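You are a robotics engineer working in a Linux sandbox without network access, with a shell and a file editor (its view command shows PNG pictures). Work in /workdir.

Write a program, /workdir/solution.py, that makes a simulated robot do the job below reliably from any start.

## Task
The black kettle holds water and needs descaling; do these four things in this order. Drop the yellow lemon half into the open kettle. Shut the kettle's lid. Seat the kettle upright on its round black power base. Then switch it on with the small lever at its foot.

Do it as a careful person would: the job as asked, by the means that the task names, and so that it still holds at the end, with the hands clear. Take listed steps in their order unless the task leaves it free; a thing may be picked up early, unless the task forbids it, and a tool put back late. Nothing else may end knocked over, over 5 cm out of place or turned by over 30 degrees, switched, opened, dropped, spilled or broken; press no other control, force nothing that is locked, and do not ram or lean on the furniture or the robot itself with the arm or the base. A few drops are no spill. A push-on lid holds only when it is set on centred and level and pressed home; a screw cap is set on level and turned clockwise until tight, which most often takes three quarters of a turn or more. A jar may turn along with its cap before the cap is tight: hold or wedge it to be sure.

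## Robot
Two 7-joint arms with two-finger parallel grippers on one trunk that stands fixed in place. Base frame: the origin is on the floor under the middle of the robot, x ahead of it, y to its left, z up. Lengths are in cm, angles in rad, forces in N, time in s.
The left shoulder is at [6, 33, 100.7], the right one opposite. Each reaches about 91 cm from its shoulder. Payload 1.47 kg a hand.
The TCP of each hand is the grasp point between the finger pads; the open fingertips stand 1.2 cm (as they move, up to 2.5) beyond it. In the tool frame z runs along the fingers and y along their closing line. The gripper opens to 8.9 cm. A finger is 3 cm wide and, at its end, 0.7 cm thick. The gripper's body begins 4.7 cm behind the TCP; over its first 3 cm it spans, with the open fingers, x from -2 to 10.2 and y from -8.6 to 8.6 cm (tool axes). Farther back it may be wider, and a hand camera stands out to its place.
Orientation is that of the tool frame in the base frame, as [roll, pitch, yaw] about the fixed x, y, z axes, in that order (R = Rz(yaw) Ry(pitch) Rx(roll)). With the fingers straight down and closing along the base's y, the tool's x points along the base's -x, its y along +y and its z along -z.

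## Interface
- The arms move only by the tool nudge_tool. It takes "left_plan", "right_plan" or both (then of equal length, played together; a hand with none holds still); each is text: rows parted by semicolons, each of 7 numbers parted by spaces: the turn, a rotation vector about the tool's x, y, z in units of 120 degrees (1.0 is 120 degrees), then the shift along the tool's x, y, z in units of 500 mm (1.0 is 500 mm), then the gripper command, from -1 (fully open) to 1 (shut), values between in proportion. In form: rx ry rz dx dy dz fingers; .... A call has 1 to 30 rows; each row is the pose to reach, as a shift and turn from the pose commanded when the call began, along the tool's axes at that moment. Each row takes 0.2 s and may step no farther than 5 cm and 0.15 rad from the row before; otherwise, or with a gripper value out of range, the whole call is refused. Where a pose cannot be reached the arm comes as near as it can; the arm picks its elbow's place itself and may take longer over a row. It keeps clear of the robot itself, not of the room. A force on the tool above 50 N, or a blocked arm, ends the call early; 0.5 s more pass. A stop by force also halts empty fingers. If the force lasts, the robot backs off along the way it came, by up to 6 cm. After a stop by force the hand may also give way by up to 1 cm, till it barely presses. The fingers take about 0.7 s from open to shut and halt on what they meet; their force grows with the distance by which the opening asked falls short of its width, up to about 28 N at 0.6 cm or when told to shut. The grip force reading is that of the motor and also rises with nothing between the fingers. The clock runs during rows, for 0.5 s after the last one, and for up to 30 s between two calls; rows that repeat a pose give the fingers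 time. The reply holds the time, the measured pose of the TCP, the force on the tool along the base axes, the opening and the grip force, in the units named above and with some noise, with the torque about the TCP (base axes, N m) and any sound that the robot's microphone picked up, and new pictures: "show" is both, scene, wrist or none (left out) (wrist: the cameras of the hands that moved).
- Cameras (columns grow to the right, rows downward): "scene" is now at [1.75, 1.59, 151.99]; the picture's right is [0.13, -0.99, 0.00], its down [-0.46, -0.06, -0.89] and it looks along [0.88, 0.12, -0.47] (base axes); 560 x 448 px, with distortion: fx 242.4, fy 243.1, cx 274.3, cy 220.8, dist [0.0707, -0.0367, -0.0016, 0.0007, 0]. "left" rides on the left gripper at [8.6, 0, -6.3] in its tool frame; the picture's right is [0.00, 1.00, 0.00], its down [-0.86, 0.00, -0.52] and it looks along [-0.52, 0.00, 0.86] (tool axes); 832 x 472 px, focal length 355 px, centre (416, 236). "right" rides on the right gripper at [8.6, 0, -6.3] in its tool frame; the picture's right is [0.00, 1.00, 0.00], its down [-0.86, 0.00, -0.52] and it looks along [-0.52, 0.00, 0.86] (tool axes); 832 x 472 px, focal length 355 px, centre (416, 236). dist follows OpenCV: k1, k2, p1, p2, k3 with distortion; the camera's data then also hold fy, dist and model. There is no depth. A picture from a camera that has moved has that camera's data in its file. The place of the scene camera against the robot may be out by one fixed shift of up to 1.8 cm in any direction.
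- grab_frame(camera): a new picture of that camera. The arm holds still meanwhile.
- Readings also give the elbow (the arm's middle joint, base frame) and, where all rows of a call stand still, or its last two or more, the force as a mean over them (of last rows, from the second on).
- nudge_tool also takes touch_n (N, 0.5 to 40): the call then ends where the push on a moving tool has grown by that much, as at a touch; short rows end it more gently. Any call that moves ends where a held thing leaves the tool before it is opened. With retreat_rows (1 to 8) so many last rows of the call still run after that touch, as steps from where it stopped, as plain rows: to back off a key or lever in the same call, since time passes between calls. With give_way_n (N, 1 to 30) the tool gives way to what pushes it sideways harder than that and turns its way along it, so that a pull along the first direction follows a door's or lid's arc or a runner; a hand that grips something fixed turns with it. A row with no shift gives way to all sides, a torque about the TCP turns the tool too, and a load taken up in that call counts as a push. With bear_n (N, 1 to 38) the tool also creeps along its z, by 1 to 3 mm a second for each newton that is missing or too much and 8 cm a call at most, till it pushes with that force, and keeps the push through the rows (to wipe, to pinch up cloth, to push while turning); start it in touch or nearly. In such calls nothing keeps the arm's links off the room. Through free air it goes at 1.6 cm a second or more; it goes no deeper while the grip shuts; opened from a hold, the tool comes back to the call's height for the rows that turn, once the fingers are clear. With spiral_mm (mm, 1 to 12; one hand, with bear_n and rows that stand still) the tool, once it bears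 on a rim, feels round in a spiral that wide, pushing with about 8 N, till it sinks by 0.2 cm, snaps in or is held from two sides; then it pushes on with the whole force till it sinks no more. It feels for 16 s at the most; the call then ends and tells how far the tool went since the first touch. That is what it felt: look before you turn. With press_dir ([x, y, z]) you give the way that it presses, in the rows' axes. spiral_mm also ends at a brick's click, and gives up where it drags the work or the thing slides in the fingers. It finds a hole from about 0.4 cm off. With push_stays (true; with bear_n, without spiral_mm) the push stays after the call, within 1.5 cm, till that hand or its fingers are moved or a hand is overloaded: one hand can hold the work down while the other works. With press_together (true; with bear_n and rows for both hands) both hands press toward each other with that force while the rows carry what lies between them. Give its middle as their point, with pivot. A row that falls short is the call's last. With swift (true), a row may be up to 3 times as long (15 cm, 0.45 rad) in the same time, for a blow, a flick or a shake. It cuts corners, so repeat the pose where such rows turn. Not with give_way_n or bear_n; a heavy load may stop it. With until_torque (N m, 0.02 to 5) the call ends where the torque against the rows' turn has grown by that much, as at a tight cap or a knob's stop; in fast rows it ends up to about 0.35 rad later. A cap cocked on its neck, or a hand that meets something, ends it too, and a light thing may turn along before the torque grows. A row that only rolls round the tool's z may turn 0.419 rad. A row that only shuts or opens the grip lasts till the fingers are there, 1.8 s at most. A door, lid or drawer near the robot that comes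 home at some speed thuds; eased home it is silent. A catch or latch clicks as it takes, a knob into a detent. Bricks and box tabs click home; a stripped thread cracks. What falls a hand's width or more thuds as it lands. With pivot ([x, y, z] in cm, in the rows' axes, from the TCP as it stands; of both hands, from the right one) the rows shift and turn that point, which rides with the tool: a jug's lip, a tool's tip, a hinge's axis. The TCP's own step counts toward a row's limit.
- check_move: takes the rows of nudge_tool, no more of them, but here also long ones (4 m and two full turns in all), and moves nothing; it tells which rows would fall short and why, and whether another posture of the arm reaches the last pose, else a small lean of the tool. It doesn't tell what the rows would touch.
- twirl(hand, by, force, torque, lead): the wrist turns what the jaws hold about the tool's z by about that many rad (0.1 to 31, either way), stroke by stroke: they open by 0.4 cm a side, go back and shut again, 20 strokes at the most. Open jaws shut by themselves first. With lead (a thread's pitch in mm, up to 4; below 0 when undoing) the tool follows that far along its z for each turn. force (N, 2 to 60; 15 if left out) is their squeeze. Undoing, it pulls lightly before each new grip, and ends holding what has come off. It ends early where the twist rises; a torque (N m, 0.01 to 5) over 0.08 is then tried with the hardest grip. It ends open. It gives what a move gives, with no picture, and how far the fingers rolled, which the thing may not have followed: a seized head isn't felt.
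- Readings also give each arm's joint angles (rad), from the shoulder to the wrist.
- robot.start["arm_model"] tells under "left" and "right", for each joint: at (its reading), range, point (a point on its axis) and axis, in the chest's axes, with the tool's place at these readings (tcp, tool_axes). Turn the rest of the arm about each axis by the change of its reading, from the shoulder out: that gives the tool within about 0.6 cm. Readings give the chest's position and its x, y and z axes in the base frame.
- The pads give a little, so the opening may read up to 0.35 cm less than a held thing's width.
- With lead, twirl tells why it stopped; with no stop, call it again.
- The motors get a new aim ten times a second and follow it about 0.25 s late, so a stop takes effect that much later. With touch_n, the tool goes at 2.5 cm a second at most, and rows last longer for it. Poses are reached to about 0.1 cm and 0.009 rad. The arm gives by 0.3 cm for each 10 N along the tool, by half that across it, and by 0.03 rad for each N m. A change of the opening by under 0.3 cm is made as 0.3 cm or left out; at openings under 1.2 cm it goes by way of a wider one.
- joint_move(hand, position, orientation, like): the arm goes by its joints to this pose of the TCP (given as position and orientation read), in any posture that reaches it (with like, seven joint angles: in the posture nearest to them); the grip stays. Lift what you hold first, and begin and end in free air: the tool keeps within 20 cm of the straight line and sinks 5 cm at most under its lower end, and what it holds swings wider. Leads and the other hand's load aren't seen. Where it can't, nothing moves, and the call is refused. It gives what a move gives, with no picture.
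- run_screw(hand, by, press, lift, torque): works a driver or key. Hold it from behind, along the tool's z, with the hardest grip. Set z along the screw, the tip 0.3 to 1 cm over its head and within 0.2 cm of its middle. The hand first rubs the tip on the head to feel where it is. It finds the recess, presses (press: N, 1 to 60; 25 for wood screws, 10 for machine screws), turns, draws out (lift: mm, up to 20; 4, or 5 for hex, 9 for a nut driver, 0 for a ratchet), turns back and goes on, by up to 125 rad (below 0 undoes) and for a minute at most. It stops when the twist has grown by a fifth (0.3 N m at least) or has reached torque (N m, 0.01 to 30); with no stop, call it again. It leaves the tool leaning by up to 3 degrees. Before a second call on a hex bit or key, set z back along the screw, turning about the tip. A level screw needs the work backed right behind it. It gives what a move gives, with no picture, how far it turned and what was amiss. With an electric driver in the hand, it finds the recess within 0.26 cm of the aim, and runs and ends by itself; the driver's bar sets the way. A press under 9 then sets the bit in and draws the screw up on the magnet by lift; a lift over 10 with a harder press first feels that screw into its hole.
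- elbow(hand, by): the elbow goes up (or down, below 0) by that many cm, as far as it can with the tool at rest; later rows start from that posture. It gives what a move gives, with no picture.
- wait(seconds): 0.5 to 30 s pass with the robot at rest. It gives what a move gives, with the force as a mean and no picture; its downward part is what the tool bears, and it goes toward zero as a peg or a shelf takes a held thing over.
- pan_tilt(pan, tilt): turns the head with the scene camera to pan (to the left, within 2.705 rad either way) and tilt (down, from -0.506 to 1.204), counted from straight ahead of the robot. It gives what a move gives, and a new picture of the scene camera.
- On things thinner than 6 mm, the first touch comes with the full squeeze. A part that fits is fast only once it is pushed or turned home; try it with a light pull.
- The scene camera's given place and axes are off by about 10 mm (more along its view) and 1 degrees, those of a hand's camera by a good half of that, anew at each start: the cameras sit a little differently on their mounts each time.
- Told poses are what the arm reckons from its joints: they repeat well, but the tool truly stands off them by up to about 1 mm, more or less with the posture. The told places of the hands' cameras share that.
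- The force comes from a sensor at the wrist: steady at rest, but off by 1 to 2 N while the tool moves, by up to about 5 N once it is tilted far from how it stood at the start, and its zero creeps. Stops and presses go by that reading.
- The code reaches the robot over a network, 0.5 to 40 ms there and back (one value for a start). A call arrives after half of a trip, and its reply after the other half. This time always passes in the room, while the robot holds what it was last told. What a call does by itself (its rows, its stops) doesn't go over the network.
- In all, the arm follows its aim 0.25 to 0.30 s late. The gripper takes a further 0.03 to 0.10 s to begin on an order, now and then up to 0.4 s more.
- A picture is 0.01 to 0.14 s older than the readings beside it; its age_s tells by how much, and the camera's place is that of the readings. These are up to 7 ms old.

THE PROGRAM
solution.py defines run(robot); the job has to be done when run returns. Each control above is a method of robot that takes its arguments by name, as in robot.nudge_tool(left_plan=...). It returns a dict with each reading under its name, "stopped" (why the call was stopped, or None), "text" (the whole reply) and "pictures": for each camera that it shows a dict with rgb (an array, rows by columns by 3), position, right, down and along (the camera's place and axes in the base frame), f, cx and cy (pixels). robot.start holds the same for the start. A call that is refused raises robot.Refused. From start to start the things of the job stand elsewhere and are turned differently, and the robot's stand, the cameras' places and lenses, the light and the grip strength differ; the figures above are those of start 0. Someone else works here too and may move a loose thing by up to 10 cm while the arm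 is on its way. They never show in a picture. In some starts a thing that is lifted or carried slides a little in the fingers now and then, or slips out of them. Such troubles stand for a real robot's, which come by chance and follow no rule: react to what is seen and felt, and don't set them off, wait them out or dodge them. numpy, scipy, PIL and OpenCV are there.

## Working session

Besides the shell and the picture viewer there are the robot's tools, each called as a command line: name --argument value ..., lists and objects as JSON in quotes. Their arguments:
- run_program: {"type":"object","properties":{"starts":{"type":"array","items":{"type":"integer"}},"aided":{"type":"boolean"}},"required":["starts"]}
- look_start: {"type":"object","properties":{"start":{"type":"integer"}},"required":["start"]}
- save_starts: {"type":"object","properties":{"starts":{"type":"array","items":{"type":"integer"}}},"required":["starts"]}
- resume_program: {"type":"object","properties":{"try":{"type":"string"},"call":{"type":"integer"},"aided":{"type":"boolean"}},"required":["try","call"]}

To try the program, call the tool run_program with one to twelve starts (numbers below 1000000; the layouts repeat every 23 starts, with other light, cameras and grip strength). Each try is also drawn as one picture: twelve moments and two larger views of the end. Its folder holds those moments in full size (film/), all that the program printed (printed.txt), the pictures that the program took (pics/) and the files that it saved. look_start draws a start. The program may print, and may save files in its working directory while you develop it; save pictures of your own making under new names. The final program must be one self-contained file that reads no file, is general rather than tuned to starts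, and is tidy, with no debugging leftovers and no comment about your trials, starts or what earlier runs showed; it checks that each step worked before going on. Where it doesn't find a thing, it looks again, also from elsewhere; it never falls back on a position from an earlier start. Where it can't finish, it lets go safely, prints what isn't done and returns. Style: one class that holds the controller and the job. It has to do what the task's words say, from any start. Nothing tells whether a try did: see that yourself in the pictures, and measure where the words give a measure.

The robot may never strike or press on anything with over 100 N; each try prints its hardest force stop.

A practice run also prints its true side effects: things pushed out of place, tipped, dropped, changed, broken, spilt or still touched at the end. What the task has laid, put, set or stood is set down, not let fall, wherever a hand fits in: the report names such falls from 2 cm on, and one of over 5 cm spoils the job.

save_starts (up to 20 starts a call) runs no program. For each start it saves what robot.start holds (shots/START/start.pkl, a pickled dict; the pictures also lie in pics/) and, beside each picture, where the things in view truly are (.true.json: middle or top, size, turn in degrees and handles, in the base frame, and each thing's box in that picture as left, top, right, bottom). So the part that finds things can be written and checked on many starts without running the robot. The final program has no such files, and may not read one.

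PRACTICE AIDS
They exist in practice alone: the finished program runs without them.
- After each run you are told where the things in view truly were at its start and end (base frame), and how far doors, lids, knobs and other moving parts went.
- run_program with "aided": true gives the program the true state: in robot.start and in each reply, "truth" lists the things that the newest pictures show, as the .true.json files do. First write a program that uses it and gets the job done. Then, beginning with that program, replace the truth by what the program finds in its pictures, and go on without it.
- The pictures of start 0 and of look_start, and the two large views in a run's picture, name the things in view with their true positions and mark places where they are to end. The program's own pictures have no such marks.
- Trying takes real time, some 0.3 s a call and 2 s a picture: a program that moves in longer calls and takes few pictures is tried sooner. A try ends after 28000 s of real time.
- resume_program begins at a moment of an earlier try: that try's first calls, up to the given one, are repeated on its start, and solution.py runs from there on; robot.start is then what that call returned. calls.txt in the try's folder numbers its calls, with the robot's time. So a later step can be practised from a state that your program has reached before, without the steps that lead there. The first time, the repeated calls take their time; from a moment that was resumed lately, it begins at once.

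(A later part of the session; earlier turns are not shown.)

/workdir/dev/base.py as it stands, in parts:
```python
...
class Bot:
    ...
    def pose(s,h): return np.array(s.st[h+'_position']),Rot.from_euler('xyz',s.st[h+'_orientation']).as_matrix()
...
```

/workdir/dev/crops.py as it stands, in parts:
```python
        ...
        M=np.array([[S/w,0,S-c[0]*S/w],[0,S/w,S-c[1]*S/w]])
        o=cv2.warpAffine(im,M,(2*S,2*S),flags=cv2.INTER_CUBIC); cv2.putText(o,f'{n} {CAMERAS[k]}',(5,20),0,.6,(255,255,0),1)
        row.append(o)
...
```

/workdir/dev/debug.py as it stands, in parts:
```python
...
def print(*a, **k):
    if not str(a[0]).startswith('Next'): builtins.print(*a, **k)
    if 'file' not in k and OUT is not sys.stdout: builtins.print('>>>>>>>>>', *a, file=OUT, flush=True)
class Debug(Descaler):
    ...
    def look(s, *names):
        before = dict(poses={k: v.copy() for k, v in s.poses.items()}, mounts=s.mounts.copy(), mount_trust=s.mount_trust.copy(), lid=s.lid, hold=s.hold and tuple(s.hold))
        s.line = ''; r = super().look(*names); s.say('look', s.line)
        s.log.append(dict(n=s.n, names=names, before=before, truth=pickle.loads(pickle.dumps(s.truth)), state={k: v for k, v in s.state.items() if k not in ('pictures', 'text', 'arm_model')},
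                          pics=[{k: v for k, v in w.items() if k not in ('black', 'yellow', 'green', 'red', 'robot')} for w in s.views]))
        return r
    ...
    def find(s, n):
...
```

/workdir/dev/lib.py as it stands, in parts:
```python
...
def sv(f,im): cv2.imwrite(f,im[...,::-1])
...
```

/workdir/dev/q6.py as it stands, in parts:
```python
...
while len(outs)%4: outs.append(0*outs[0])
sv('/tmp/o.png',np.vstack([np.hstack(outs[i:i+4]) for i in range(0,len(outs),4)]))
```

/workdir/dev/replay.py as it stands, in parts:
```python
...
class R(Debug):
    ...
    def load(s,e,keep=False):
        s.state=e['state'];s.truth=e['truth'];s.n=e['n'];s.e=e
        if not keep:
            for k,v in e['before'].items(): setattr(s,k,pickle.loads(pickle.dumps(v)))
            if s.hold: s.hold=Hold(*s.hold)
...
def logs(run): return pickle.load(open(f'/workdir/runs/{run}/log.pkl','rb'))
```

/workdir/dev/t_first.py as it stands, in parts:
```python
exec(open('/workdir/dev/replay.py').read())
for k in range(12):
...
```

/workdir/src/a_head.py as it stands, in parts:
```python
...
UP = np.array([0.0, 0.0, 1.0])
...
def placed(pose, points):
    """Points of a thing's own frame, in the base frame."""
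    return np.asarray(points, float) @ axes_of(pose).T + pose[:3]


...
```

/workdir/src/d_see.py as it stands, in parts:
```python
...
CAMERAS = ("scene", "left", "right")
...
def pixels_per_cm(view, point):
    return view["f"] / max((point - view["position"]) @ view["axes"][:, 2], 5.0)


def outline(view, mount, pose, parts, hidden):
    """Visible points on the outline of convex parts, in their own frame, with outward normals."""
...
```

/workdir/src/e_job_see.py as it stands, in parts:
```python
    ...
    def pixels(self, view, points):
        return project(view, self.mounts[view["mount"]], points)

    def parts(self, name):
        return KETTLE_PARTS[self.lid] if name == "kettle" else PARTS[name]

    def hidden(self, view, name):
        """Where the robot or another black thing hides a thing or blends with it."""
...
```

```bash
cd /workdir; cut -c1-170 runs/019_start28/trace.txt; echo; cut -c1-170 runs/019_start30/trace.txt
```

```text
 15    16 look  K76/47(0.1 0.4 z-0.0 y-0 t0.0/0) B76/47(0.3 -0.1) C50[ 48.11 -25.78  90.99   0.01] K83(0.0 0.0 z0.0 y0 t0.0/0) B78(0.2 -0.5) C53/53[ 48.11 -25.61  90.99  
 15    16 lid 0.69
>>>>>>>>> Next: drop the lemon into the kettle.
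 15    16 == approach take_route left 0.3 [0.48 0.55 0.35 0.36 0.   0.2 ]
 21    28 look  K82(-0.0 -0.1 z0.0 y-0 t0.0/0) B80(0.6 -0.9) L79(0.9 -0.9)
 25    31 look  K82(0.3 -0.4 z-0.0 y-1 t0.0/0) B80(0.7 -0.8) L76(0.9 -0.8)
 27    36 grip 4.8 5.04 [-0.9, 0.9, 2.8] [0.06, -0.04, -0.02]
 28    37 STOP stopped in row 3 (left hand): the held thing left the tool; the commanded pose is now the  [-1.1, 0.1, 0.4] [-1.8, -0.2, 1.2]
>>>>>>>>> Setback: stopped in row 3 (left hand): the held thing left the tool; the commanded pose is now the measured one.
 38    46 look  K83(0.2 -0.3 z-0.0 y-1 t0.0/0) B76(0.4 -0.9)
 38    46 lid 0.83
>>>>>>>>> Next: drop the lemon into the kettle.
 38    46 == approach take_route left 0.2 [0.43 0.53 0.05 0.32 0.   1.  ]
 44    53 look  K83(0.2 -0.3 z0.0 y-1 t0.0/0) B81(0.6 -0.7) L79(0.8 -0.6)
 48    56 look  K82(0.2 -0.3 z-0.0 y-1 t0.0/0) B81(0.6 -0.7) L76(0.8 -0.6)
 50    62 grip 4.8 5.09 [-1.0, 0.8, 1.7] [-0.02, -0.06, 0.01]
 52    64 == approach drop_route left 5.1 [0.41 0.28 0.57 0.89 0.57 0.57]
 53    66 heard: thud
 53    66 STOP stopped (left hand): the held thing left the tool; the commanded pose is now the measured  [-0.8, -3.9, 3.6] [-0.2, 0.3, -0.2]
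>>>>>>>>> Setback: stopped (left hand): the held thing left the tool; the commanded pose is now the measured one.
 60    71 look  K82(0.2 -0.3 z-0.0 y-0 t0.0/0) B78(0.5 -0.7)
 60    71 lid 0.83
>>>>>>>>> Next: drop the lemon into the kettle.
 64    73 look  K82(0.2 -0.2 z-0.0 y-0 t0.0/0) B79(0.5 -0.7) L26MISS
 73    83 look  K81(0.2 -0.3 z0.0 y-0 t0.0/0) B90(0.4 -0.7) L44(0.6 1.3) K81(0.2 -0.3 z0.0 y-0 t0.0/0) B90(0.3 -0.7) L43/41(0.6 1.3)
 73    83 == approach take_route left 0.8 [0.65 0.38 0.44 0.63 0.01 0.75]
 83    98 look  K83(0.2 -0.3 z-0.0 y-0 t0.0/0) B78(0.7 -0.5) L44/44(0.1 0.8)
 87   101 look  K84(0.2 -0.2 z0.0 y-0 t0.0/0) B80(0.6 -0.5) L35/35(0.1 0.7)
 89   107 grip 4.8 5.4 [-1.2, -0.1, 1.4] [-0.03, -0.03, -0.05]
 91   110 == approach drop_route left 5.1 [0.4  0.3  0.97 0.89 0.56 0.17]
100   119 look  K84(0.2 -0.2 z-0.0 y-0 t0.0/0) B62/66(-0.7 -1.6)
104   122 look  K86(0.2 -0.2 z0.0 y-0 t0.0/0) B76(-0.7 -1.7)
108   125 look  K86(0.2 -0.2 z0.0 y-1 t0.0/0) B72(-0.7 -1.7)
109   126 heard: thud
113   128 look  K84(0.2 -0.3 z0.0 y-0 t0.0/0) B77(-0.9 -1.6)
113   128 inside True
123   138 look  K82(0.2 -0.2 z-0.0 y-0 t0.0/0) B80(0.5 -0.5)
123   138 lid 0.86
>>>>>>>>> Next: shut the lid.
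123   138 == approach lid_route right 0.8 [0.41 0.43 0.66 0.13 0.68 0.4 ]
132   153 look  K78(0.1 -0.2 z-0.0 y-1 t0.0/0) B87(0.0 -0.6)
136   155 look  K76(-0.0 -0.1 z-0.0 y-1 t0.0/0) B84(-0.0 -0.4)
137   160 heard: click
147   170 look  K83(0.1 -0.2 z-0.0 y-1 t0.0/0) B78(0.3 -0.6)
147   170 lid 0.05
>>>>>>>>> Next: seat the kettle on its base.
147   170 == approach seat_route(None,) right 2.0 [0.23 0.55 0.   0.71 0.32 0.59]
156   185 look  K62/62(0.1 -0.0 z0.0 y-0 t0.0/0) B78(0.4 -0.3)
160   190 look  K66/27(0.1 -0.0 z-0.0 y0 t0.0/0) B80(0.4 -0.3)
162   199 grip 0.0 4.63 [-1.1, 2.9, 1.7] [1.24, 0.22, -0.02]
167   204 look  K68(0.4 -0.2 z0.1 y1 t1.7/3) B79(0.2 -0.2)
172   210 look  K64(-0.6 -0.1 z0.1 y-1 t1.1/2) B69(0.2 -0.1)
177   219 look  K60(-1.4 -0.2 z0.2 y2 t1.3/2) B72MISS
179   224 STOP stopped in row 13 (right hand): the force on the tool changed by as much as was asked; the [-0.4, -0.6, -0.2] [-2.6, 1.3, -5.3]
193   242 look  K77(0.6 -0.6 z0.1 y-1 t2.4/3) B89(0.4 -0.4)
193   242 lid 0.08
>>>>>>>>> Next: seat the kettle on its base.
193   242 == approach seat_route(np.float64(-0.24777380523722733),) right 2.6 [0.23 0.27 0.25 0.56 0.47 0.66]
201   255 look  K75(0.4 -0.2 z0.4 y-0 t3.1/3) B75(0.4 0.0)
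205   257 look  K67/53(0.3 -0.1 z0.4 y0 t3.3/3) B69(0.0 0.1)
207   266 grip 0.0 4.56 [-3.9, 1.0, 0.9] [0.49, 1.0, -0.13]
208   268 STOP stopped in row 4 (right hand): the force on the tool changed by as much as was asked; the  [-0.6, -0.7, -0.2] [-2.0, -0.3, -12.6]
211   276 STOP stopped in row 21 (right hand): the force on the tool changed by as much as was asked; the [-0.7, -0.7, -0.1] [-2.5, 0.4, -5.5]
>>>>>>>>> Setback: stopped in row 4 (right hand): the force on the tool changed by as much as was asked; the commanded pose now lies on the row's line, as far along as th
225   294 look  K76(0.5 -0.4 z0.2 y-0 t2.7/3) B89(0.4 -0.3)
225   294 lid 0.08
>>>>>>>>> Next: seat the kettle on its base.
225   294 == approach seat_route(np.float64(0.8475103724031847),) right 2.7 [0.01 0.35 0.3  0.56 0.43 0.63]
233   306 look  K76(0.4 -0.1 z0.4 y0 t3.5/3) B72(0.4 -0.5)
237   309 look  K67/40(0.4 0.0 z0.4 y1 t3.6/3) B70(0.1 0.1)
240   318 grip 0.0 4.63 [-3.9, 1.0, 0.7] [0.55, 1.02, -0.14]
245   322 look  K55(-0.5 -0.0 z0.1 y-0 t0.7/3) B73MISS
249   332 look  K57(-0.0 -0.3 z0.2 y-1 t2.1/3) B72MISS
253   334 look  K61(-0.3 -0.2 z0.1 y-1 t0.5/1) B73MISS
257   338 look  K61(-0.2 -0.2 z0.1 y-1 t0.4/0) B72MISS
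261   342 look  K69(-0.3 -0.3 z0.1 y-1 t0.5/0) B72MISS
262   345 STOP stopped in row 11 (right hand): the force on the tool changed by as much as was asked; the [-0.4, -0.7, 0.0] [-2.5, -0.7, -5.6]
276   362 look  K79(0.1 -0.3 z0.1 y1 t0.1/0) B88(0.3 -0.3)
276   362 lid 0.04
>>>>>>>>> Next: switch the kettle on.
276   362 == approach lever_route left 0.5 [0.36 0.17 0.7  0.38 0.11 0.54]
284   370 look  K82(0.3 -0.2 z-0.1 y-0 t0.3/0) B88(0.3 -0.3)
288   373 look  K78(0.6 -0.1 z-0.2 y-2 t0.7/0) B82(0.5 -0.4)
290   379 heard: click
290   379 STOP stopped in row 20 (left hand): the force on the tool changed by as much as was asked; the  [-0.4, -0.4, 1.5] [-2.1, 0.0, 0.9]
295   382 look  K75(0.4 -0.2 z-0.1 y-1 t0.3/0) B88(0.3 -0.3)
295   382 lamp 164
304   391 look  K74(0.1 -0.3 z0.1 y0 t0.3/0) B89(0.3 -0.3)
304   391 lid 0.04
>>>>>>>>> Done.
304   391 end cpu 65

 15    16 look  K87/82(-0.0 0.3 z-0.0 y0 t0.0/0) B90/38(-0.0 0.2) C54[ 47.91 -25.14  90.99   0.01] K87(0.1 0.4 z-0.0 y0 t0.0/0) B90(-0.0 0.3) C54/54[ 47.98 -25.14  90.99 
 15    16 lid 0.91
>>>>>>>>> Next: drop the lemon into the kettle.
 15    16 == approach take_route left 0.6 [0.46 0.51 0.76 0.96 0.   1.  ]
 21    28 look  K88(0.2 0.3 z-0.0 y-0 t0.0/0) B89(0.1 -0.1) L82(0.1 -0.1)
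 25    30 look  K87(0.3 0.1 z-0.0 y-0 t0.0/0) B90(0.2 0.0) L78(0.1 -0.3)
 27    36 grip 4.8 5.27 [0.3, -0.7, 0.5] [0.07, 0.01, 0.03]
 29    40 == approach drop_route left 4.6 [0.54 0.03 0.85 0.03 0.26 0.84]
 36    47 look  K88(0.3 0.1 z-0.0 y-0 t0.0/0) B88(0.2 0.0)
 40    49 look  K86(0.1 0.0 z-0.0 y-1 t0.0/0) B64/64(0.2 0.1)
 44    53 look  K88(0.1 0.1 z0.0 y-1 t0.0/0) B62/62(0.3 0.1)
 45    55 heard: thud
 49    56 look  K87(0.1 0.0 z-0.0 y-1 t0.0/0) B62/62(0.3 0.1)
 49    56 inside True
 60    69 look  K87(0.2 0.0 z-0.0 y-0 t0.0/0) B90(0.2 0.0)
 60    69 lid 0.90
>>>>>>>>> Next: shut the lid.
 60    69 == approach shift_routerim_hold() right 15.3 [0.79 0.1  0.13 0.77 0.05 0.59]
 68    88 look  K82(0.1 -0.1 z-0.0 y0 t0.0/0) B80(0.2 -0.1)
 72    90 look  K81(0.2 -0.2 z-0.0 y0 t0.0/0) B76(0.2 -0.0)
 74    96 grip 0.0 1.05 [-1.2, 2.6, 1.3] [-0.38, 0.18, 0.14]
 80   101 look  K78(0.0 -0.9 z0.1 y0 t4.6/5) B77(0.2 -0.0)
 81   104 STOP stopped in row 8 (right hand): the force on the tool changed by as much as was asked; the  [-0.2, -0.4, 0.1] [-0.3, 1.4, 0.0]
>>>>>>>>> Setback: stopped in row 8 (right hand): the force on the tool changed by as much as was asked; the commanded pose now lies on the row's line, as far along as th
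 93   118 look  K86(0.1 -0.1 z0.0 y0 t0.0/0) B90(0.2 0.0)
 93   118 lid 0.89
>>>>>>>>> Next: shut the lid.
 93   118 == approach shift_routerim_hold() right 14.5 [0.53 0.04 0.01 0.84 0.08 0.61]
103   136 look  K80(0.2 -0.3 z-0.0 y1 t0.0/0) B88(0.2 -0.1)
107   138 look  K83(0.2 -0.3 z-0.0 y1 t0.0/0) B81(0.2 -0.1)
110   145 grip 0.0 1.05 [0.0, 2.4, 0.5] [-0.4, 0.51, 0.13]
116   149 look  K82(-0.4 -0.5 z0.2 y1 t2.9/4) B76(0.2 -0.0)
122   162 look  K67(0.3 0.1 z0.1 y-1 t2.2/3) B86(0.0 -0.2)
124   167 STOP stopped in row 12 (right hand): the force on the tool changed by as much as was asked; the [-0.3, -0.5, 0.0] [0.6, 0.7, -8.1]
140   186 look  K81(0.1 -0.0 z-0.0 y0 t0.0/0) B81(0.1 -0.0)
140   186 lid 0.61
>>>>>>>>> Next: shut the lid.
140   186 == approach lid_route left 0.5 [0.37 0.3  0.47 0.27 0.64 0.65]
146   197 look  K81(0.0 -0.0 z0.0 y0 t0.0/0) B86(0.2 -0.1)
150   200 look  K82(0.0 -0.1 z0.0 y0 t0.0/0) B87(0.1 -0.2)
151   205 heard: click
159   212 look  K83(0.0 -0.0 z0.0 y-0 t0.0/0) B81(0.1 -0.1)
159   212 lid 0.03
>>>>>>>>> Next: seat the kettle on its base.
159   212 == approach seat_route(None,) left 1.0 [0.1  0.79 0.41 0.59 0.58 0.34]
170   227 look  K75(0.1 0.0 z0.0 y-0 t0.0/0) B82(0.3 0.0)
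174   229 look  K81(0.0 -0.0 z0.0 y-0 t0.0/0) B82(0.3 -0.0)
176   235 grip 0.0 4.87 [0.4, 2.2, -0.3] [1.14, 0.32, 0.01]
181   240 look  K78(0.4 -0.2 z0.1 y-0 t1.9/2) B51/51(0.1 -0.0)
185   243 look  K76(0.4 0.1 z0.1 y1 t1.2/1) B50/51(0.1 0.0)
190   251 look  K76(0.4 -0.0 z0.0 y-0 t1.1/1) B80MISS
192   256 STOP stopped in row 13 (left hand): the force on the tool changed by as much as was asked; the  [0.2, 0.5, -10.9] [-0.3, 0.4, 1.0]
210   279 look  K84(-0.0 -0.3 z0.1 y-0 t0.5/0) B88(0.2 0.0)
210   279 lid 0.03
>>>>>>>>> Next: switch the kettle on.
210   279 == approach lever_route left 0.2 [0.34 0.32 0.15 0.   0.17 0.65]
216   284 look  K83(-0.2 -0.2 z0.1 y-1 t0.6/0) B87(0.1 -0.0)
220   286 look  K83(-0.2 -0.2 z0.1 y-1 t0.3/0) B86(0.1 -0.1)
221   291 heard: click
226   295 look  K84(-0.1 -0.2 z0.0 y-0 t0.5/0) B87(0.1 0.0)
226   295 lamp 178
233   302 look  K84(-0.1 -0.2 z0.1 y0 t0.7/0) B88(0.1 0.0)
233   302 lid 0.03
>>>>>>>>> Done.
233   302 end cpu 50
```

```bash
cd /workdir && cut -c1-150 runs/019_start34/trace.txt | grep -v "look  K[789][0-9](.*B[6-9][0-9](.*)$" ; echo; grep -h "lamp\|inside\|end cpu" runs/019_*/trace.txt | awk '{print $3,$4,$5}' | tr '\n' ';'
```

```text
 12    11 look  K77/41(-0.1 0.6 z-0.0 y0 t0.0/0) B85/25(0.1 0.5) C52[ 52.64 -24.51  91.    -0.  ] K80(-0.1 0.4 z-0.0 y0 t0.0/0) B85(0.2 0.3) C52/49[ 5
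 12    11 lid 0.73
>>>>>>>>> Next: drop the lemon into the kettle.
 12    11 == approach take_route right 1.6 [0.25 0.25 0.44 0.42 0.   0.04]
 22    28 look  K70(0.1 0.2 z0.0 y1 t0.0/0) B61/60(-0.1 0.2) L73(-0.1 0.1)
 26    31 look  K65/59(0.1 0.3 z-0.0 y1 t0.0/0) B60/60(-0.2 0.4) L59/57(-0.1 0.1)
 28    40 grip 4.8 5.19 [1.0, -2.4, -1.9] [0.1, -0.18, 0.26]
 30    43 == approach drop_route right 0.8 [0.74 0.31 0.23 0.03 0.54 0.98]
 58    69 heard: thud
 62    71 inside True
 71    80 lid 0.75
>>>>>>>>> Next: shut the lid.
 71    80 == approach lid_route right 0.7 [0.44 0.44 0.66 0.9  0.22 0.09]
 84    99 heard: click
 94   109 lid 0.05
>>>>>>>>> Next: seat the kettle on its base.
 94   109 == approach seat_route(None,) right 1.4 [0.   0.61 0.93 0.7  0.38 0.58]
107   122 look  K61/61(0.0 0.2 z0.0 y0 t0.0/0) B69(-0.1 0.2)
109   131 grip 0.0 4.84 [0.5, 0.3, -3.5] [1.17, -0.29, 0.26]
114   136 look  K66(0.2 0.2 z0.5 y1 t2.2/1) B69(-0.1 0.2)
118   138 look  K66(0.0 0.5 z0.5 y1 t0.8/0) B67/68(-0.2 0.2)
123   147 look  K68(-0.2 0.3 z0.2 y1 t0.1/1) B55/55(2.1 -2.3)
125   153 STOP stopped in row 13 (right hand): the force on the tool changed by as much as was asked; the [-0.6, -0.3, 0.7] [-0.7, 1.2, -11.0]
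140   171 lid 0.03
>>>>>>>>> Next: seat the kettle on its base.
140   171 == approach seat_route(np.float64(0.22225201870649394),) right 2.4 [0.01 0.47 0.86 0.54 0.52 0.03]
148   183 look  K79(0.1 -0.5 z0.4 y0 t4.3/5) B54/54(0.7 -0.8)
155   193 grip 0.0 4.6 [-0.2, 0.5, -7.7] [0.96, 0.85, -0.13]
160   198 look  K72(0.2 -0.2 z0.3 y1 t2.6/3) B71MISS
165   207 look  K63(-0.2 0.3 z0.3 y2 t0.9/1) B68MISS
169   209 look  K64(-0.4 0.2 z0.2 y1 t0.9/0) B70MISS
173   214 look  K69(-0.2 -0.1 z0.2 y0 t0.7/1) B62/66MISS
177   219 look  K75(-0.1 0.2 z0.2 y-1 t0.4/0) B57/57(1.9 -2.2)
179   224 STOP stopped in row 10 (right hand): the force on the tool changed by as much as was asked; the [-0.3, -0.2, 0.7] [0.1, 2.2, -13.3]
195   244 lid 0.01
>>>>>>>>> Next: seat the kettle on its base.
195   244 == approach seat_route(np.float64(1.321709344146041),) right 4.0 [0.01 0.01 0.62 0.51 0.18 0.6 ]
203   257 look  K79(0.4 -0.2 z0.3 y1 t3.9/4) B46/45MISS
207   259 look  K76(0.4 -0.2 z0.3 y1 t4.1/4) B45/52(1.0 -1.4)
209   266 grip 0.0 4.73 [-1.7, 1.4, -5.5] [0.86, 1.08, -0.04]
214   270 look  K76(0.0 -0.1 z0.2 y0 t1.4/2) B55/70MISS
218   278 look  K72(-0.2 0.0 z0.1 y1 t0.3/1) B73MISS
222   280 look  K74(-0.2 0.1 z0.1 y1 t0.2/1) B73MISS
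226   284 look  K71(-0.2 0.0 z0.2 y1 t0.3/1) B71MISS
230   289 look  K73(-0.2 -0.1 z0.1 y1 t0.6/1) B56/69MISS
232   294 STOP stopped in row 12 (right hand): the force on the tool changed by as much as was asked; the [-0.5, -0.3, 0.4] [-0.2, 2.9, -10.3]
247   311 lid 0.01
>>>>>>>>> Next: seat the kettle on its base.
247   311 == approach seat_route(np.float64(-0.8750243119654034),) right 2.4 [0.36 0.   0.42 0.5  0.51 0.18]
261   330 grip 0.0 4.75 [-1.2, 1.2, -4.5] [0.87, 0.94, -0.1]
266   335 look  K76(-0.0 -0.2 z0.2 y0 t1.4/2) B56/59MISS
271   344 look  K69(-0.3 -0.0 z0.1 y0 t0.3/1) B27/34MISS
275   346 look  K76(-0.2 -0.1 z0.1 y1 t0.3/1) B30/16MISS
279   350 look  K75(-0.3 -0.0 z0.2 y1 t0.2/1) B27/31MISS
284   355 look  K72(-0.2 -0.0 z0.1 y0 t0.1/1) B56/54(2.1 -2.3)
286   361 STOP stopped in row 11 (right hand): the force on the tool changed by as much as was asked; the [-0.4, -0.4, 0.6] [-0.9, 3.9, -11.8]
301   380 lid 0.00
>>>>>>>>> Next: seat the kettle on its base.
301   380 == approach seat_route(np.float64(0.22491976230250882),) right 2.8 [0.31 0.   0.73 0.51 0.49 0.  ]
309   390 look  K78(0.4 -0.3 z0.3 y1 t4.0/4) B49/40(0.7 -1.0)
315   399 grip 0.0 4.64 [-0.8, 1.7, -7.8] [0.76, 1.33, -0.06]
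320   403 look  K76(-0.1 -0.2 z0.1 y0 t1.4/2) B56/72MISS
325   413 look  K67(-0.1 0.0 z0.1 y1 t0.7/1) B67/68MISS
329   416 look  K69(-0.2 -0.1 z0.1 y0 t0.2/1) B70MISS
333   420 look  K68(-0.2 -0.1 z0.1 y1 t0.3/1) B66/64MISS
338   426 look  K74(-0.1 0.1 z0.2 y0 t0.6/1) B57/57(1.9 -2.4)
340   431 STOP stopped in row 10 (right hand): the force on the tool changed by as much as was asked; the [-0.7, -0.6, 0.9] [-0.9, 4.3, -11.5]
356   450 lid 0.00
>>>>>>>>> Next: seat the kettle on its base.
356   450 == approach seat_route(np.float64(1.3268135275151924),) right 5.5 [0.   0.   0.14 0.5  0.16 0.35]
364   461 look  K79(0.4 -0.4 z0.3 y0 t3.8/4) B49/74(-0.2 0.1)
370   469 grip 0.0 4.75 [-1.1, 1.0, -4.0] [0.61, 1.13, -0.02]
375   473 look  K74(0.1 -0.2 z0.2 y0 t1.4/2) B57/57MISS
379   480 look  K69(-0.3 -0.1 z0.1 y0 t0.2/1) B75MISS
383   482 look  K75(-0.2 -0.1 z0.1 y0 t0.1/1) B74MISS
387   486 look  K72(-0.1 -0.1 z0.1 y0 t0.3/1) B76MISS
391   490 look  K73(-0.2 -0.1 z0.2 y-0 t0.2/1) B62/61(2.1 -2.3)
393   496 STOP stopped in row 11 (right hand): the force on the tool changed by as much as was asked; the [-0.5, -0.6, 0.8] [-0.4, 3.3, -13.4]
408   512 lid 0.00
>>>>>>>>> Next: seat the kettle on its base.
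408   512 == approach seat_route(np.float64(-0.8724811509924383),) left 4.0 [0.84 0.15 0.81 0.49 0.47 0.64]
422   532 grip 0.0 4.51 [-3.8, -1.3, 0.6] [0.08, 1.12, 0.13]
427   536 look  K87(0.5 0.2 z0.4 y0 t3.8/4) B81MISS
431   545 look  K80(-0.1 0.1 z0.2 y1 t0.6/1) B82MISS
435   547 look  K83(-0.3 0.2 z0.1 y2 t0.4/0) B84MISS
439   551 look  K84(-0.3 0.1 z0.2 y1 t0.2/0) B82MISS
443   555 look  K80(-0.3 0.1 z0.1 y1 t0.1/0) B87MISS
445   560 STOP stopped in row 12 (left hand): the force on the tool changed by as much as was asked; the  [-2.2, -0.3, -4.7] [0.3, 0.5, -4.8]
459   578 lid 0.01
>>>>>>>>> Next: switch the kettle on.
459   578 == approach lever_route left 0.6 [0.38 0.19 0.55 0.43 0.01 0.39]
473   596 heard: click
478   599 lamp 144
488   609 lid 0.00
>>>>>>>>> Done.
488   609 end cpu 83

inside True ;lamp 123 ;end cpu 30;inside True ;lamp 168 ;end cpu 32;inside True ;lamp 148 ;end cpu 31;inside True ;lamp 164 ;end cpu 65;inside True ;lamp 165 ;end cpu 33;inside True ;lamp 178 ;end cpu 50;inside True ;lamp 148 ;end cpu 35;inside False ;lamp 180 ;end cpu 30;inside True ;lamp 164 ;end cpu 44;inside True ;lamp 144 ;end cpu 83;inside True ;lamp 166 ;end cpu 27;inside True ;lamp 136 ;end cpu 44;
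```

```bash
cd /workdir && cat > dev/q8.py <<'E'
# usage: q8.py run thing n n ...: overlays round a thing
exec(open('/workdir/dev/replay.py').read())
L=logs(sys.argv[1]); name=sys.argv[2]; outs=[]
for n in map(int,sys.argv[3:]):
    e=[x for x in L if x['n']==n][0]
    r=R(); r.load(e); r.look(*e['names']); print(r.mounts.reshape(3,6)*[1,1,1,57,57,57]); row=[]
    c3=r.poses[name][:3]+UP*(12 if name=='kettle' else 2); hw={'kettle':20,'lemon':7,'base':13}[name]
    for k,v in enumerate(r.views):
        c=r.pixels(v,c3); w=hw*pixels_per_cm(v,c3); S=220
        M=np.array([[S/w,0,S-c[0]*S/w],[0,S/w,S-c[1]*S/w]])
        o=cv2.warpAffine((255*(v['rgb']/255.)**.5).astype('uint8'),M,(2*S,2*S),flags=cv2.INTER_CUBIC)
        for nm,col in zip(('kettle','base','lemon'),((0,255,0),(255,0,0),(0,0,255))):
            if nm in r.poses:
                P,_=outline(v,r.mounts[v['mount']],r.poses[nm],r.parts(nm),r.hidden(v,nm))
                for p in r.pixels(v,placed(r.poses[nm],P)): cv2.circle(o,tuple(np.round(M@np.r_[p,1]).astype(int).tolist()),1,col,-1)
        cv2.putText(o,f'{n} {CAMERAS[k]}',(5,20),0,.6,(255,255,0),1); row.append(o)
    outs.append(np.hstack(row))
sv('/tmp/o.png',np.vstack(outs))
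E
OMP_NUM_THREADS=1 python3 dev/q8.py 019_start28 lemon 21 25 87; cp /tmp/o.png /tmp/o1.png;  OMP_NUM_THREADS=1 python3 dev/q8.py 019_start28 kettle 21 160 177
```

```text
 21    28 look  K82(-0.0 -0.1 z0.0 y-0 t0.0/0) B80(0.6 -0.9) L79(0.9 -0.9)
[[ 0.33 -0.82  0.23 -0.61  2.06  0.46]
 [-0.05 -0.32 -0.05  0.3   0.16  0.25]
 [-0.25 -0.23  0.5   0.02  0.44  0.55]]
 25    31 look  K82(0.3 -0.4 z-0.0 y-1 t0.0/0) B80(0.7 -0.8) L76(0.9 -0.8)
[[ 0.29 -0.81  0.15 -0.61  2.04  0.44]
 [-0.06 -0.33 -0.03  0.27  0.16  0.25]
 [-0.25 -0.22  0.5   0.05  0.4   0.56]]
 87   101 look  K84(0.2 -0.2 z0.0 y-0 t0.0/0) B80(0.6 -0.5) L35/35(0.1 0.7)
[[ 0.39 -0.7  -0.13 -0.59  1.86  0.3 ]
 [ 0.07 -0.26 -0.13  0.26  0.01  0.17]
 [-0.25 -0.19  0.52  0.12  0.23  0.51]]
 21    28 look  K82(-0.0 -0.1 z0.0 y-0 t0.0/0) B80(0.6 -0.9) L79(0.9 -0.9)
[[ 0.33 -0.82  0.23 -0.61  2.06  0.46]
 [-0.05 -0.32 -0.05  0.3   0.16  0.25]
 [-0.25 -0.23  0.5   0.02  0.44  0.55]]
160   190 look  K66/27(0.1 -0.0 z-0.0 y0 t0.0/0) B80(0.4 -0.3)
[[ 0.49 -0.71 -0.22 -0.66  1.72  0.22]
 [ 0.01  0.05 -0.3   0.43  0.07  0.03]
 [-0.23 -0.19  0.53  0.1   0.08  0.46]]
177   219 look  K60(-1.4 -0.2 z0.2 y2 t1.3/2) B72MISS
[[ 0.53 -0.7  -0.21 -0.66  1.69  0.2 ]
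 [ 0.02  0.07 -0.33  0.44  0.06  0.01]
 [-0.23 -0.19  0.53  0.1   0.06  0.45]]
```

View /tmp/o1.png

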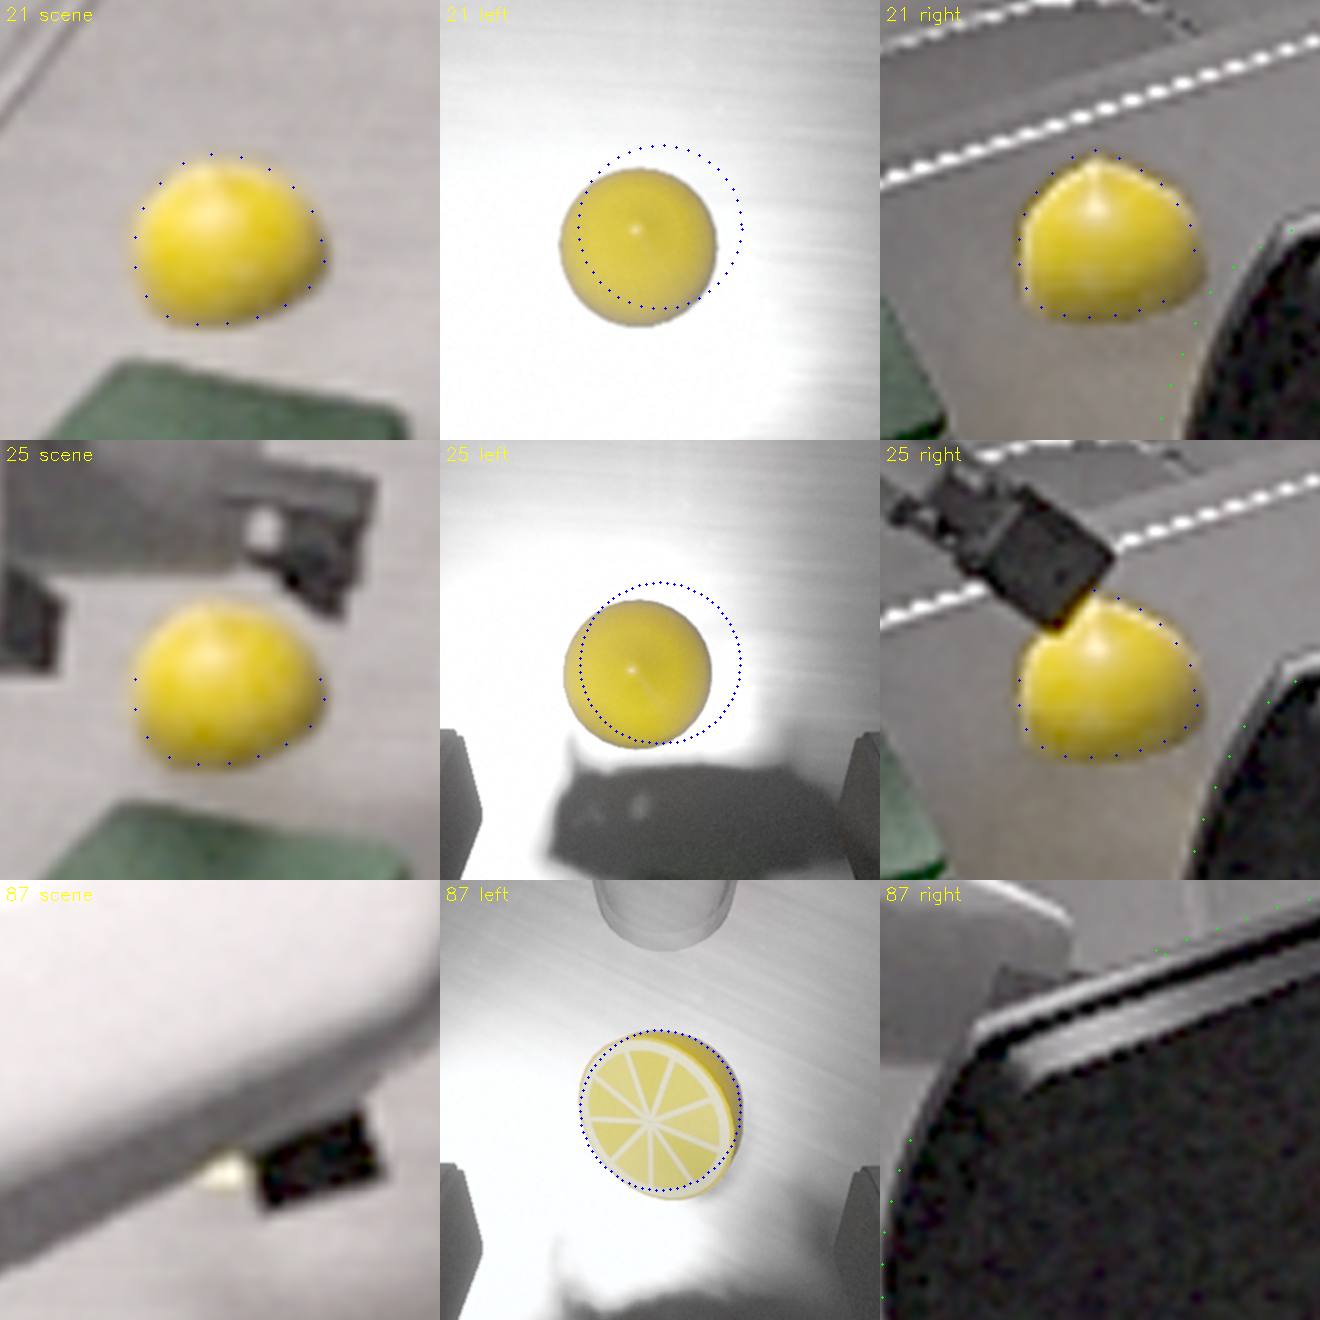

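View /tmp/o.png

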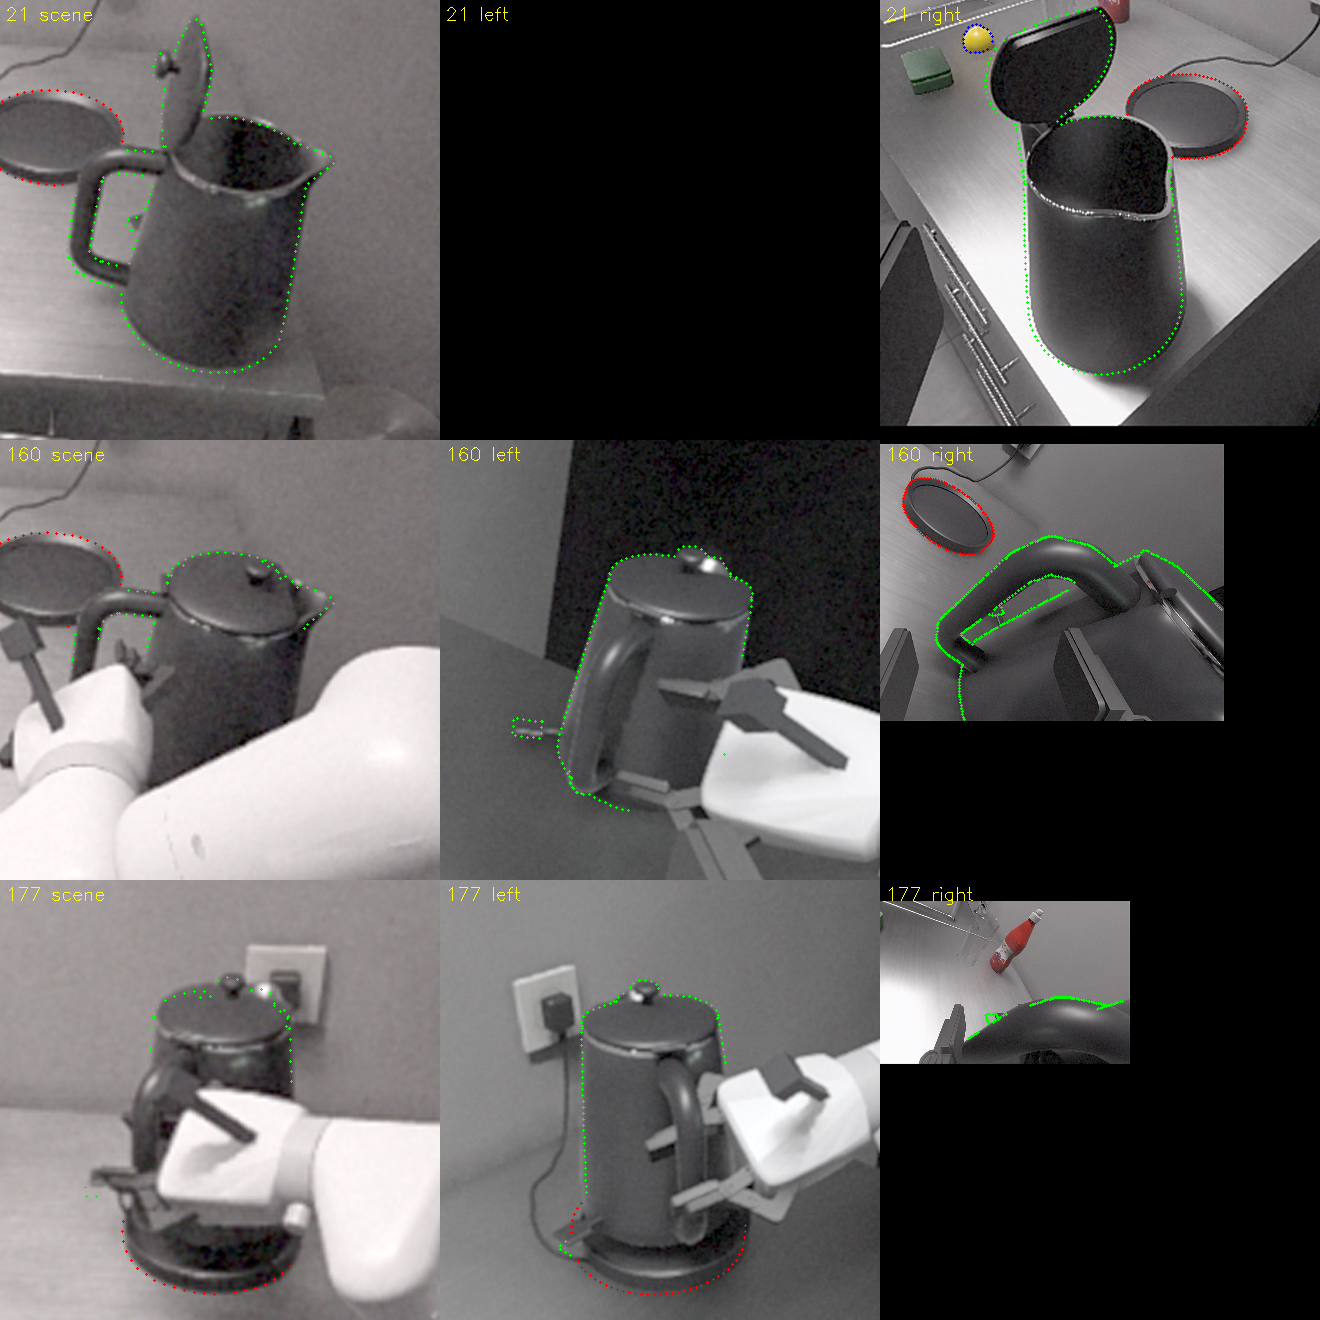

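```bash
cd /workdir && cat > dev/q9.py <<'E'
exec(open('/workdir/dev/replay.py').read())
L=logs('019_start28')
e=[x for x in L if x['n']==21][0]
r=R(); r.load(e); print(r.poses['lemon']); r.look(*e['names'])
r.load(e)
_bs=best_shift; _ne=nearest_edges
def best_shift(im,p,n,reach):
    o=_bs(im,p,n,reach); print('  shift',len(p),round(reach,1),o[0],round(o[1],2),end=''); return o
def nearest_edges(im,p,n,reach):
    o=_ne(im,p,n,reach); print('  edges',len(p),'sure %.2f off %.1f'%(o[1].mean(),np.abs(o[0]).mean())); return o
r.find('lemon'); print(r.poses['lemon']); print(np.sqrt(np.diag(np.linalg.inv(r.mount_trust))).reshape(3,6)*[1,1,1,57,57,57])
v=r.views[1]; c=r.pixels(v,r.poses['lemon'][:3]).astype(int); print(v['yellow'][c[1]+10,c[0]-70:c[0]+60:4], v['rgb'][c[1]+10,c[0]-70:c[0]+60:12])
E
OMP_NUM_THREADS=1 python3 dev/q9.py
```

```text
[71.36 41.81 91.    0.01  0.    0.  ]
 21    28 look  K82(-0.0 -0.1 z0.0 y-0 t0.0/0) B80(0.6 -0.9) L79(0.9 -0.9)
  shift 19 9.3 [0. 0.] 0.96  edges 19 sure 0.96 off 0.5
  shift 42 30.0 [-3.75  0.  ] 0.79  edges 42 sure 0.93 off 1.6
  shift 22 11.2 [-0. -0.] 0.95  edges 22 sure 0.95 off 0.3
  shift 19 3.7 [0. 0.] 0.96  edges 19 sure 0.96 off 0.5
  shift 42 12.0 [0. 0.] 0.86  edges 42 sure 0.93 off 1.4
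  shift 22 4.5 [0. 0.] 0.95  edges 22 sure 0.95 off 0.3
  edges 19 sure 0.96 off 0.5
  edges 42 sure 0.93 off 1.3
  edges 22 sure 0.95 off 0.3
  edges 19 sure 0.96 off 0.5
  edges 42 sure 0.93 off 1.2
  edges 22 sure 0.95 off 0.3
  edges 19 sure 0.96 off 0.5
  edges 42 sure 0.93 off 1.2
  edges 22 sure 0.95 off 0.2
  edges 19 sure 0.96 off 0.5
  edges 42 sure 0.85 off 1.2
  edges 22 sure 0.95 off 0.2
[71.13 42.15 91.    0.03 -0.    0.  ]
[[0.39 0.31 0.26 0.2  0.24 0.17]
 [0.25 0.23 0.22 0.16 0.21 0.17]
 [0.26 0.19 0.25 0.11 0.18 0.17]]
[0.   0.   0.   0.   0.   0.   0.   0.   0.   0.   0.05 0.49 0.66 0.74 0.79 0.81 0.83 0.82 0.82 0.81 0.77 0.74 0.73 0.66 0.54 0.19 0.   0.   0.   0.   0.   0.   0.  ] [[255 255 255]
 [255 255 255]
 [255 255 255]
 [255 255 255]
 [178 150  43]
 [191 160  30]
 [186 154  27]
 [167 140  31]
 [130 107  38]
 [255 255 255]
 [251 251 254]]
```

```bash
cd /workdir && cat > dev/q9.py <<'E'
exec(open('/workdir/dev/replay.py').read())
L=logs('019_start28')
class Q(R):
    def adopt(s,f):
        super().adopt(f); print('adopt',f.pose[:4],round(f.support,2),'\n',s.mounts.reshape(3,6)*[1,1,1,57,57,57])
for n in (15,21):
    e=[x for x in L if x['n']==n][0]
    r=Q(); r.load(e); print(r.mounts.reshape(3,6)*[1,1,1,57,57,57]); r.look(*e['names'])
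E
OMP_NUM_THREADS=1 python3 dev/q9.py
```

```text
[[0. 0. 0. 0. 0. 0.]
 [0. 0. 0. 0. 0. 0.]
 [0. 0. 0. 0. 0. 0.]]
adopt [ 57.77 -14.88  91.     1.55] 0.76 
 [[ 0.79 -0.08 -0.55 -0.24  0.97 -0.34]
 [ 0.03 -0.17 -0.22  0.1  -0.05 -0.05]
 [-0.1  -0.33 -0.1   0.32 -0.25  0.22]]
adopt [85.04  0.77 91.01 -0.03] 0.76 
 [[ 0.51 -0.23 -0.34 -0.37  1.38 -0.12]
 [ 0.15 -0.15 -0.37  0.12 -0.09 -0.06]
 [-0.03 -0.41 -0.08  0.06 -0.3   0.23]]
adopt [ 48.11 -25.78  90.99   0.01] 0.5 
 [[ 0.75 -0.28 -0.23 -0.45  1.33 -0.17]
 [ 0.11 -0.09 -0.52  0.19  0.04  0.05]
 [ 0.   -0.38 -0.09 -0.01 -0.36  0.16]]
adopt [ 57.67 -15.24  91.     1.55] 0.83 
 [[ 0.78 -0.32 -0.46 -0.5   1.29 -0.28]
 [ 0.19 -0.17 -0.24  0.22  0.01  0.07]
 [-0.1  -0.26  0.55  0.14 -0.37  0.26]]
adopt [84.89  0.44 91.01 -0.06] 0.78 
 [[ 0.69 -0.54 -0.2  -0.6   1.55 -0.16]
 [ 0.28 -0.15 -0.46  0.24 -0.2  -0.08]
 [-0.03 -0.33  0.55 -0.02 -0.13  0.4 ]]
adopt [ 48.11 -25.61  90.99   0.  ] 0.53 
 [[ 0.87 -0.6  -0.06 -0.62  1.53  0.06]
 [ 0.22 -0.09 -0.65  0.28 -0.07 -0.05]
 [ 0.   -0.26  0.45 -0.02 -0.2   0.23]]
 15    16 look  K76/47(0.1 0.4 z-0.0 y-0 t0.0/0) B76/47(0.3 -0.1) C50[ 48.11 -25.78  90.99   0.01] K83(0.0 0.0 z0.0 y0 t0.0/0) B78(0.2 -0.5) C53/53[ 48.11 -25.61  90.99   0.  ]
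[[ 0.88 -0.6  -0.07 -0.62  1.53  0.06]
 [ 0.22 -0.09 -0.65  0.28 -0.07 -0.05]
 [ 0.   -0.25  0.44 -0.01 -0.2   0.23]]
adopt [ 43.59 -36.93 129.89   0.  ] 0.43 
 [[ 0.76 -0.57 -0.12 -0.62  1.52  0.09]
 [ 0.21 -0.04 -0.75  0.25 -0.07 -0.03]
 [-0.16 -0.22  0.5   0.03 -0.18  0.25]]
adopt [ 57.61 -15.4   91.     1.55] 0.82 
 [[ 0.66 -0.59 -0.25 -0.65  1.55  0.09]
 [ 0.2  -0.03 -0.78  0.24 -0.06 -0.04]
 [-0.15 -0.22  0.5   0.04 -0.22  0.28]]
adopt [85.34  0.02 91.02 -0.07] 0.8 
 [[ 0.34 -0.82  0.23 -0.61  2.06  0.46]
 [-0.05 -0.32 -0.05  0.3   0.16  0.25]
 [-0.25 -0.23  0.5   0.01  0.44  0.55]]
adopt [72.22 41.54 91.    0.  ] 0.79 
 [[ 0.33 -0.82  0.23 -0.61  2.06  0.46]
 [-0.05 -0.32 -0.05  0.3   0.16  0.25]
 [-0.25 -0.23  0.5   0.02  0.44  0.55]]
 21    28 look  K82(-0.0 -0.1 z0.0 y-0 t0.0/0) B80(0.6 -0.9) L79(0.9 -0.9)
```

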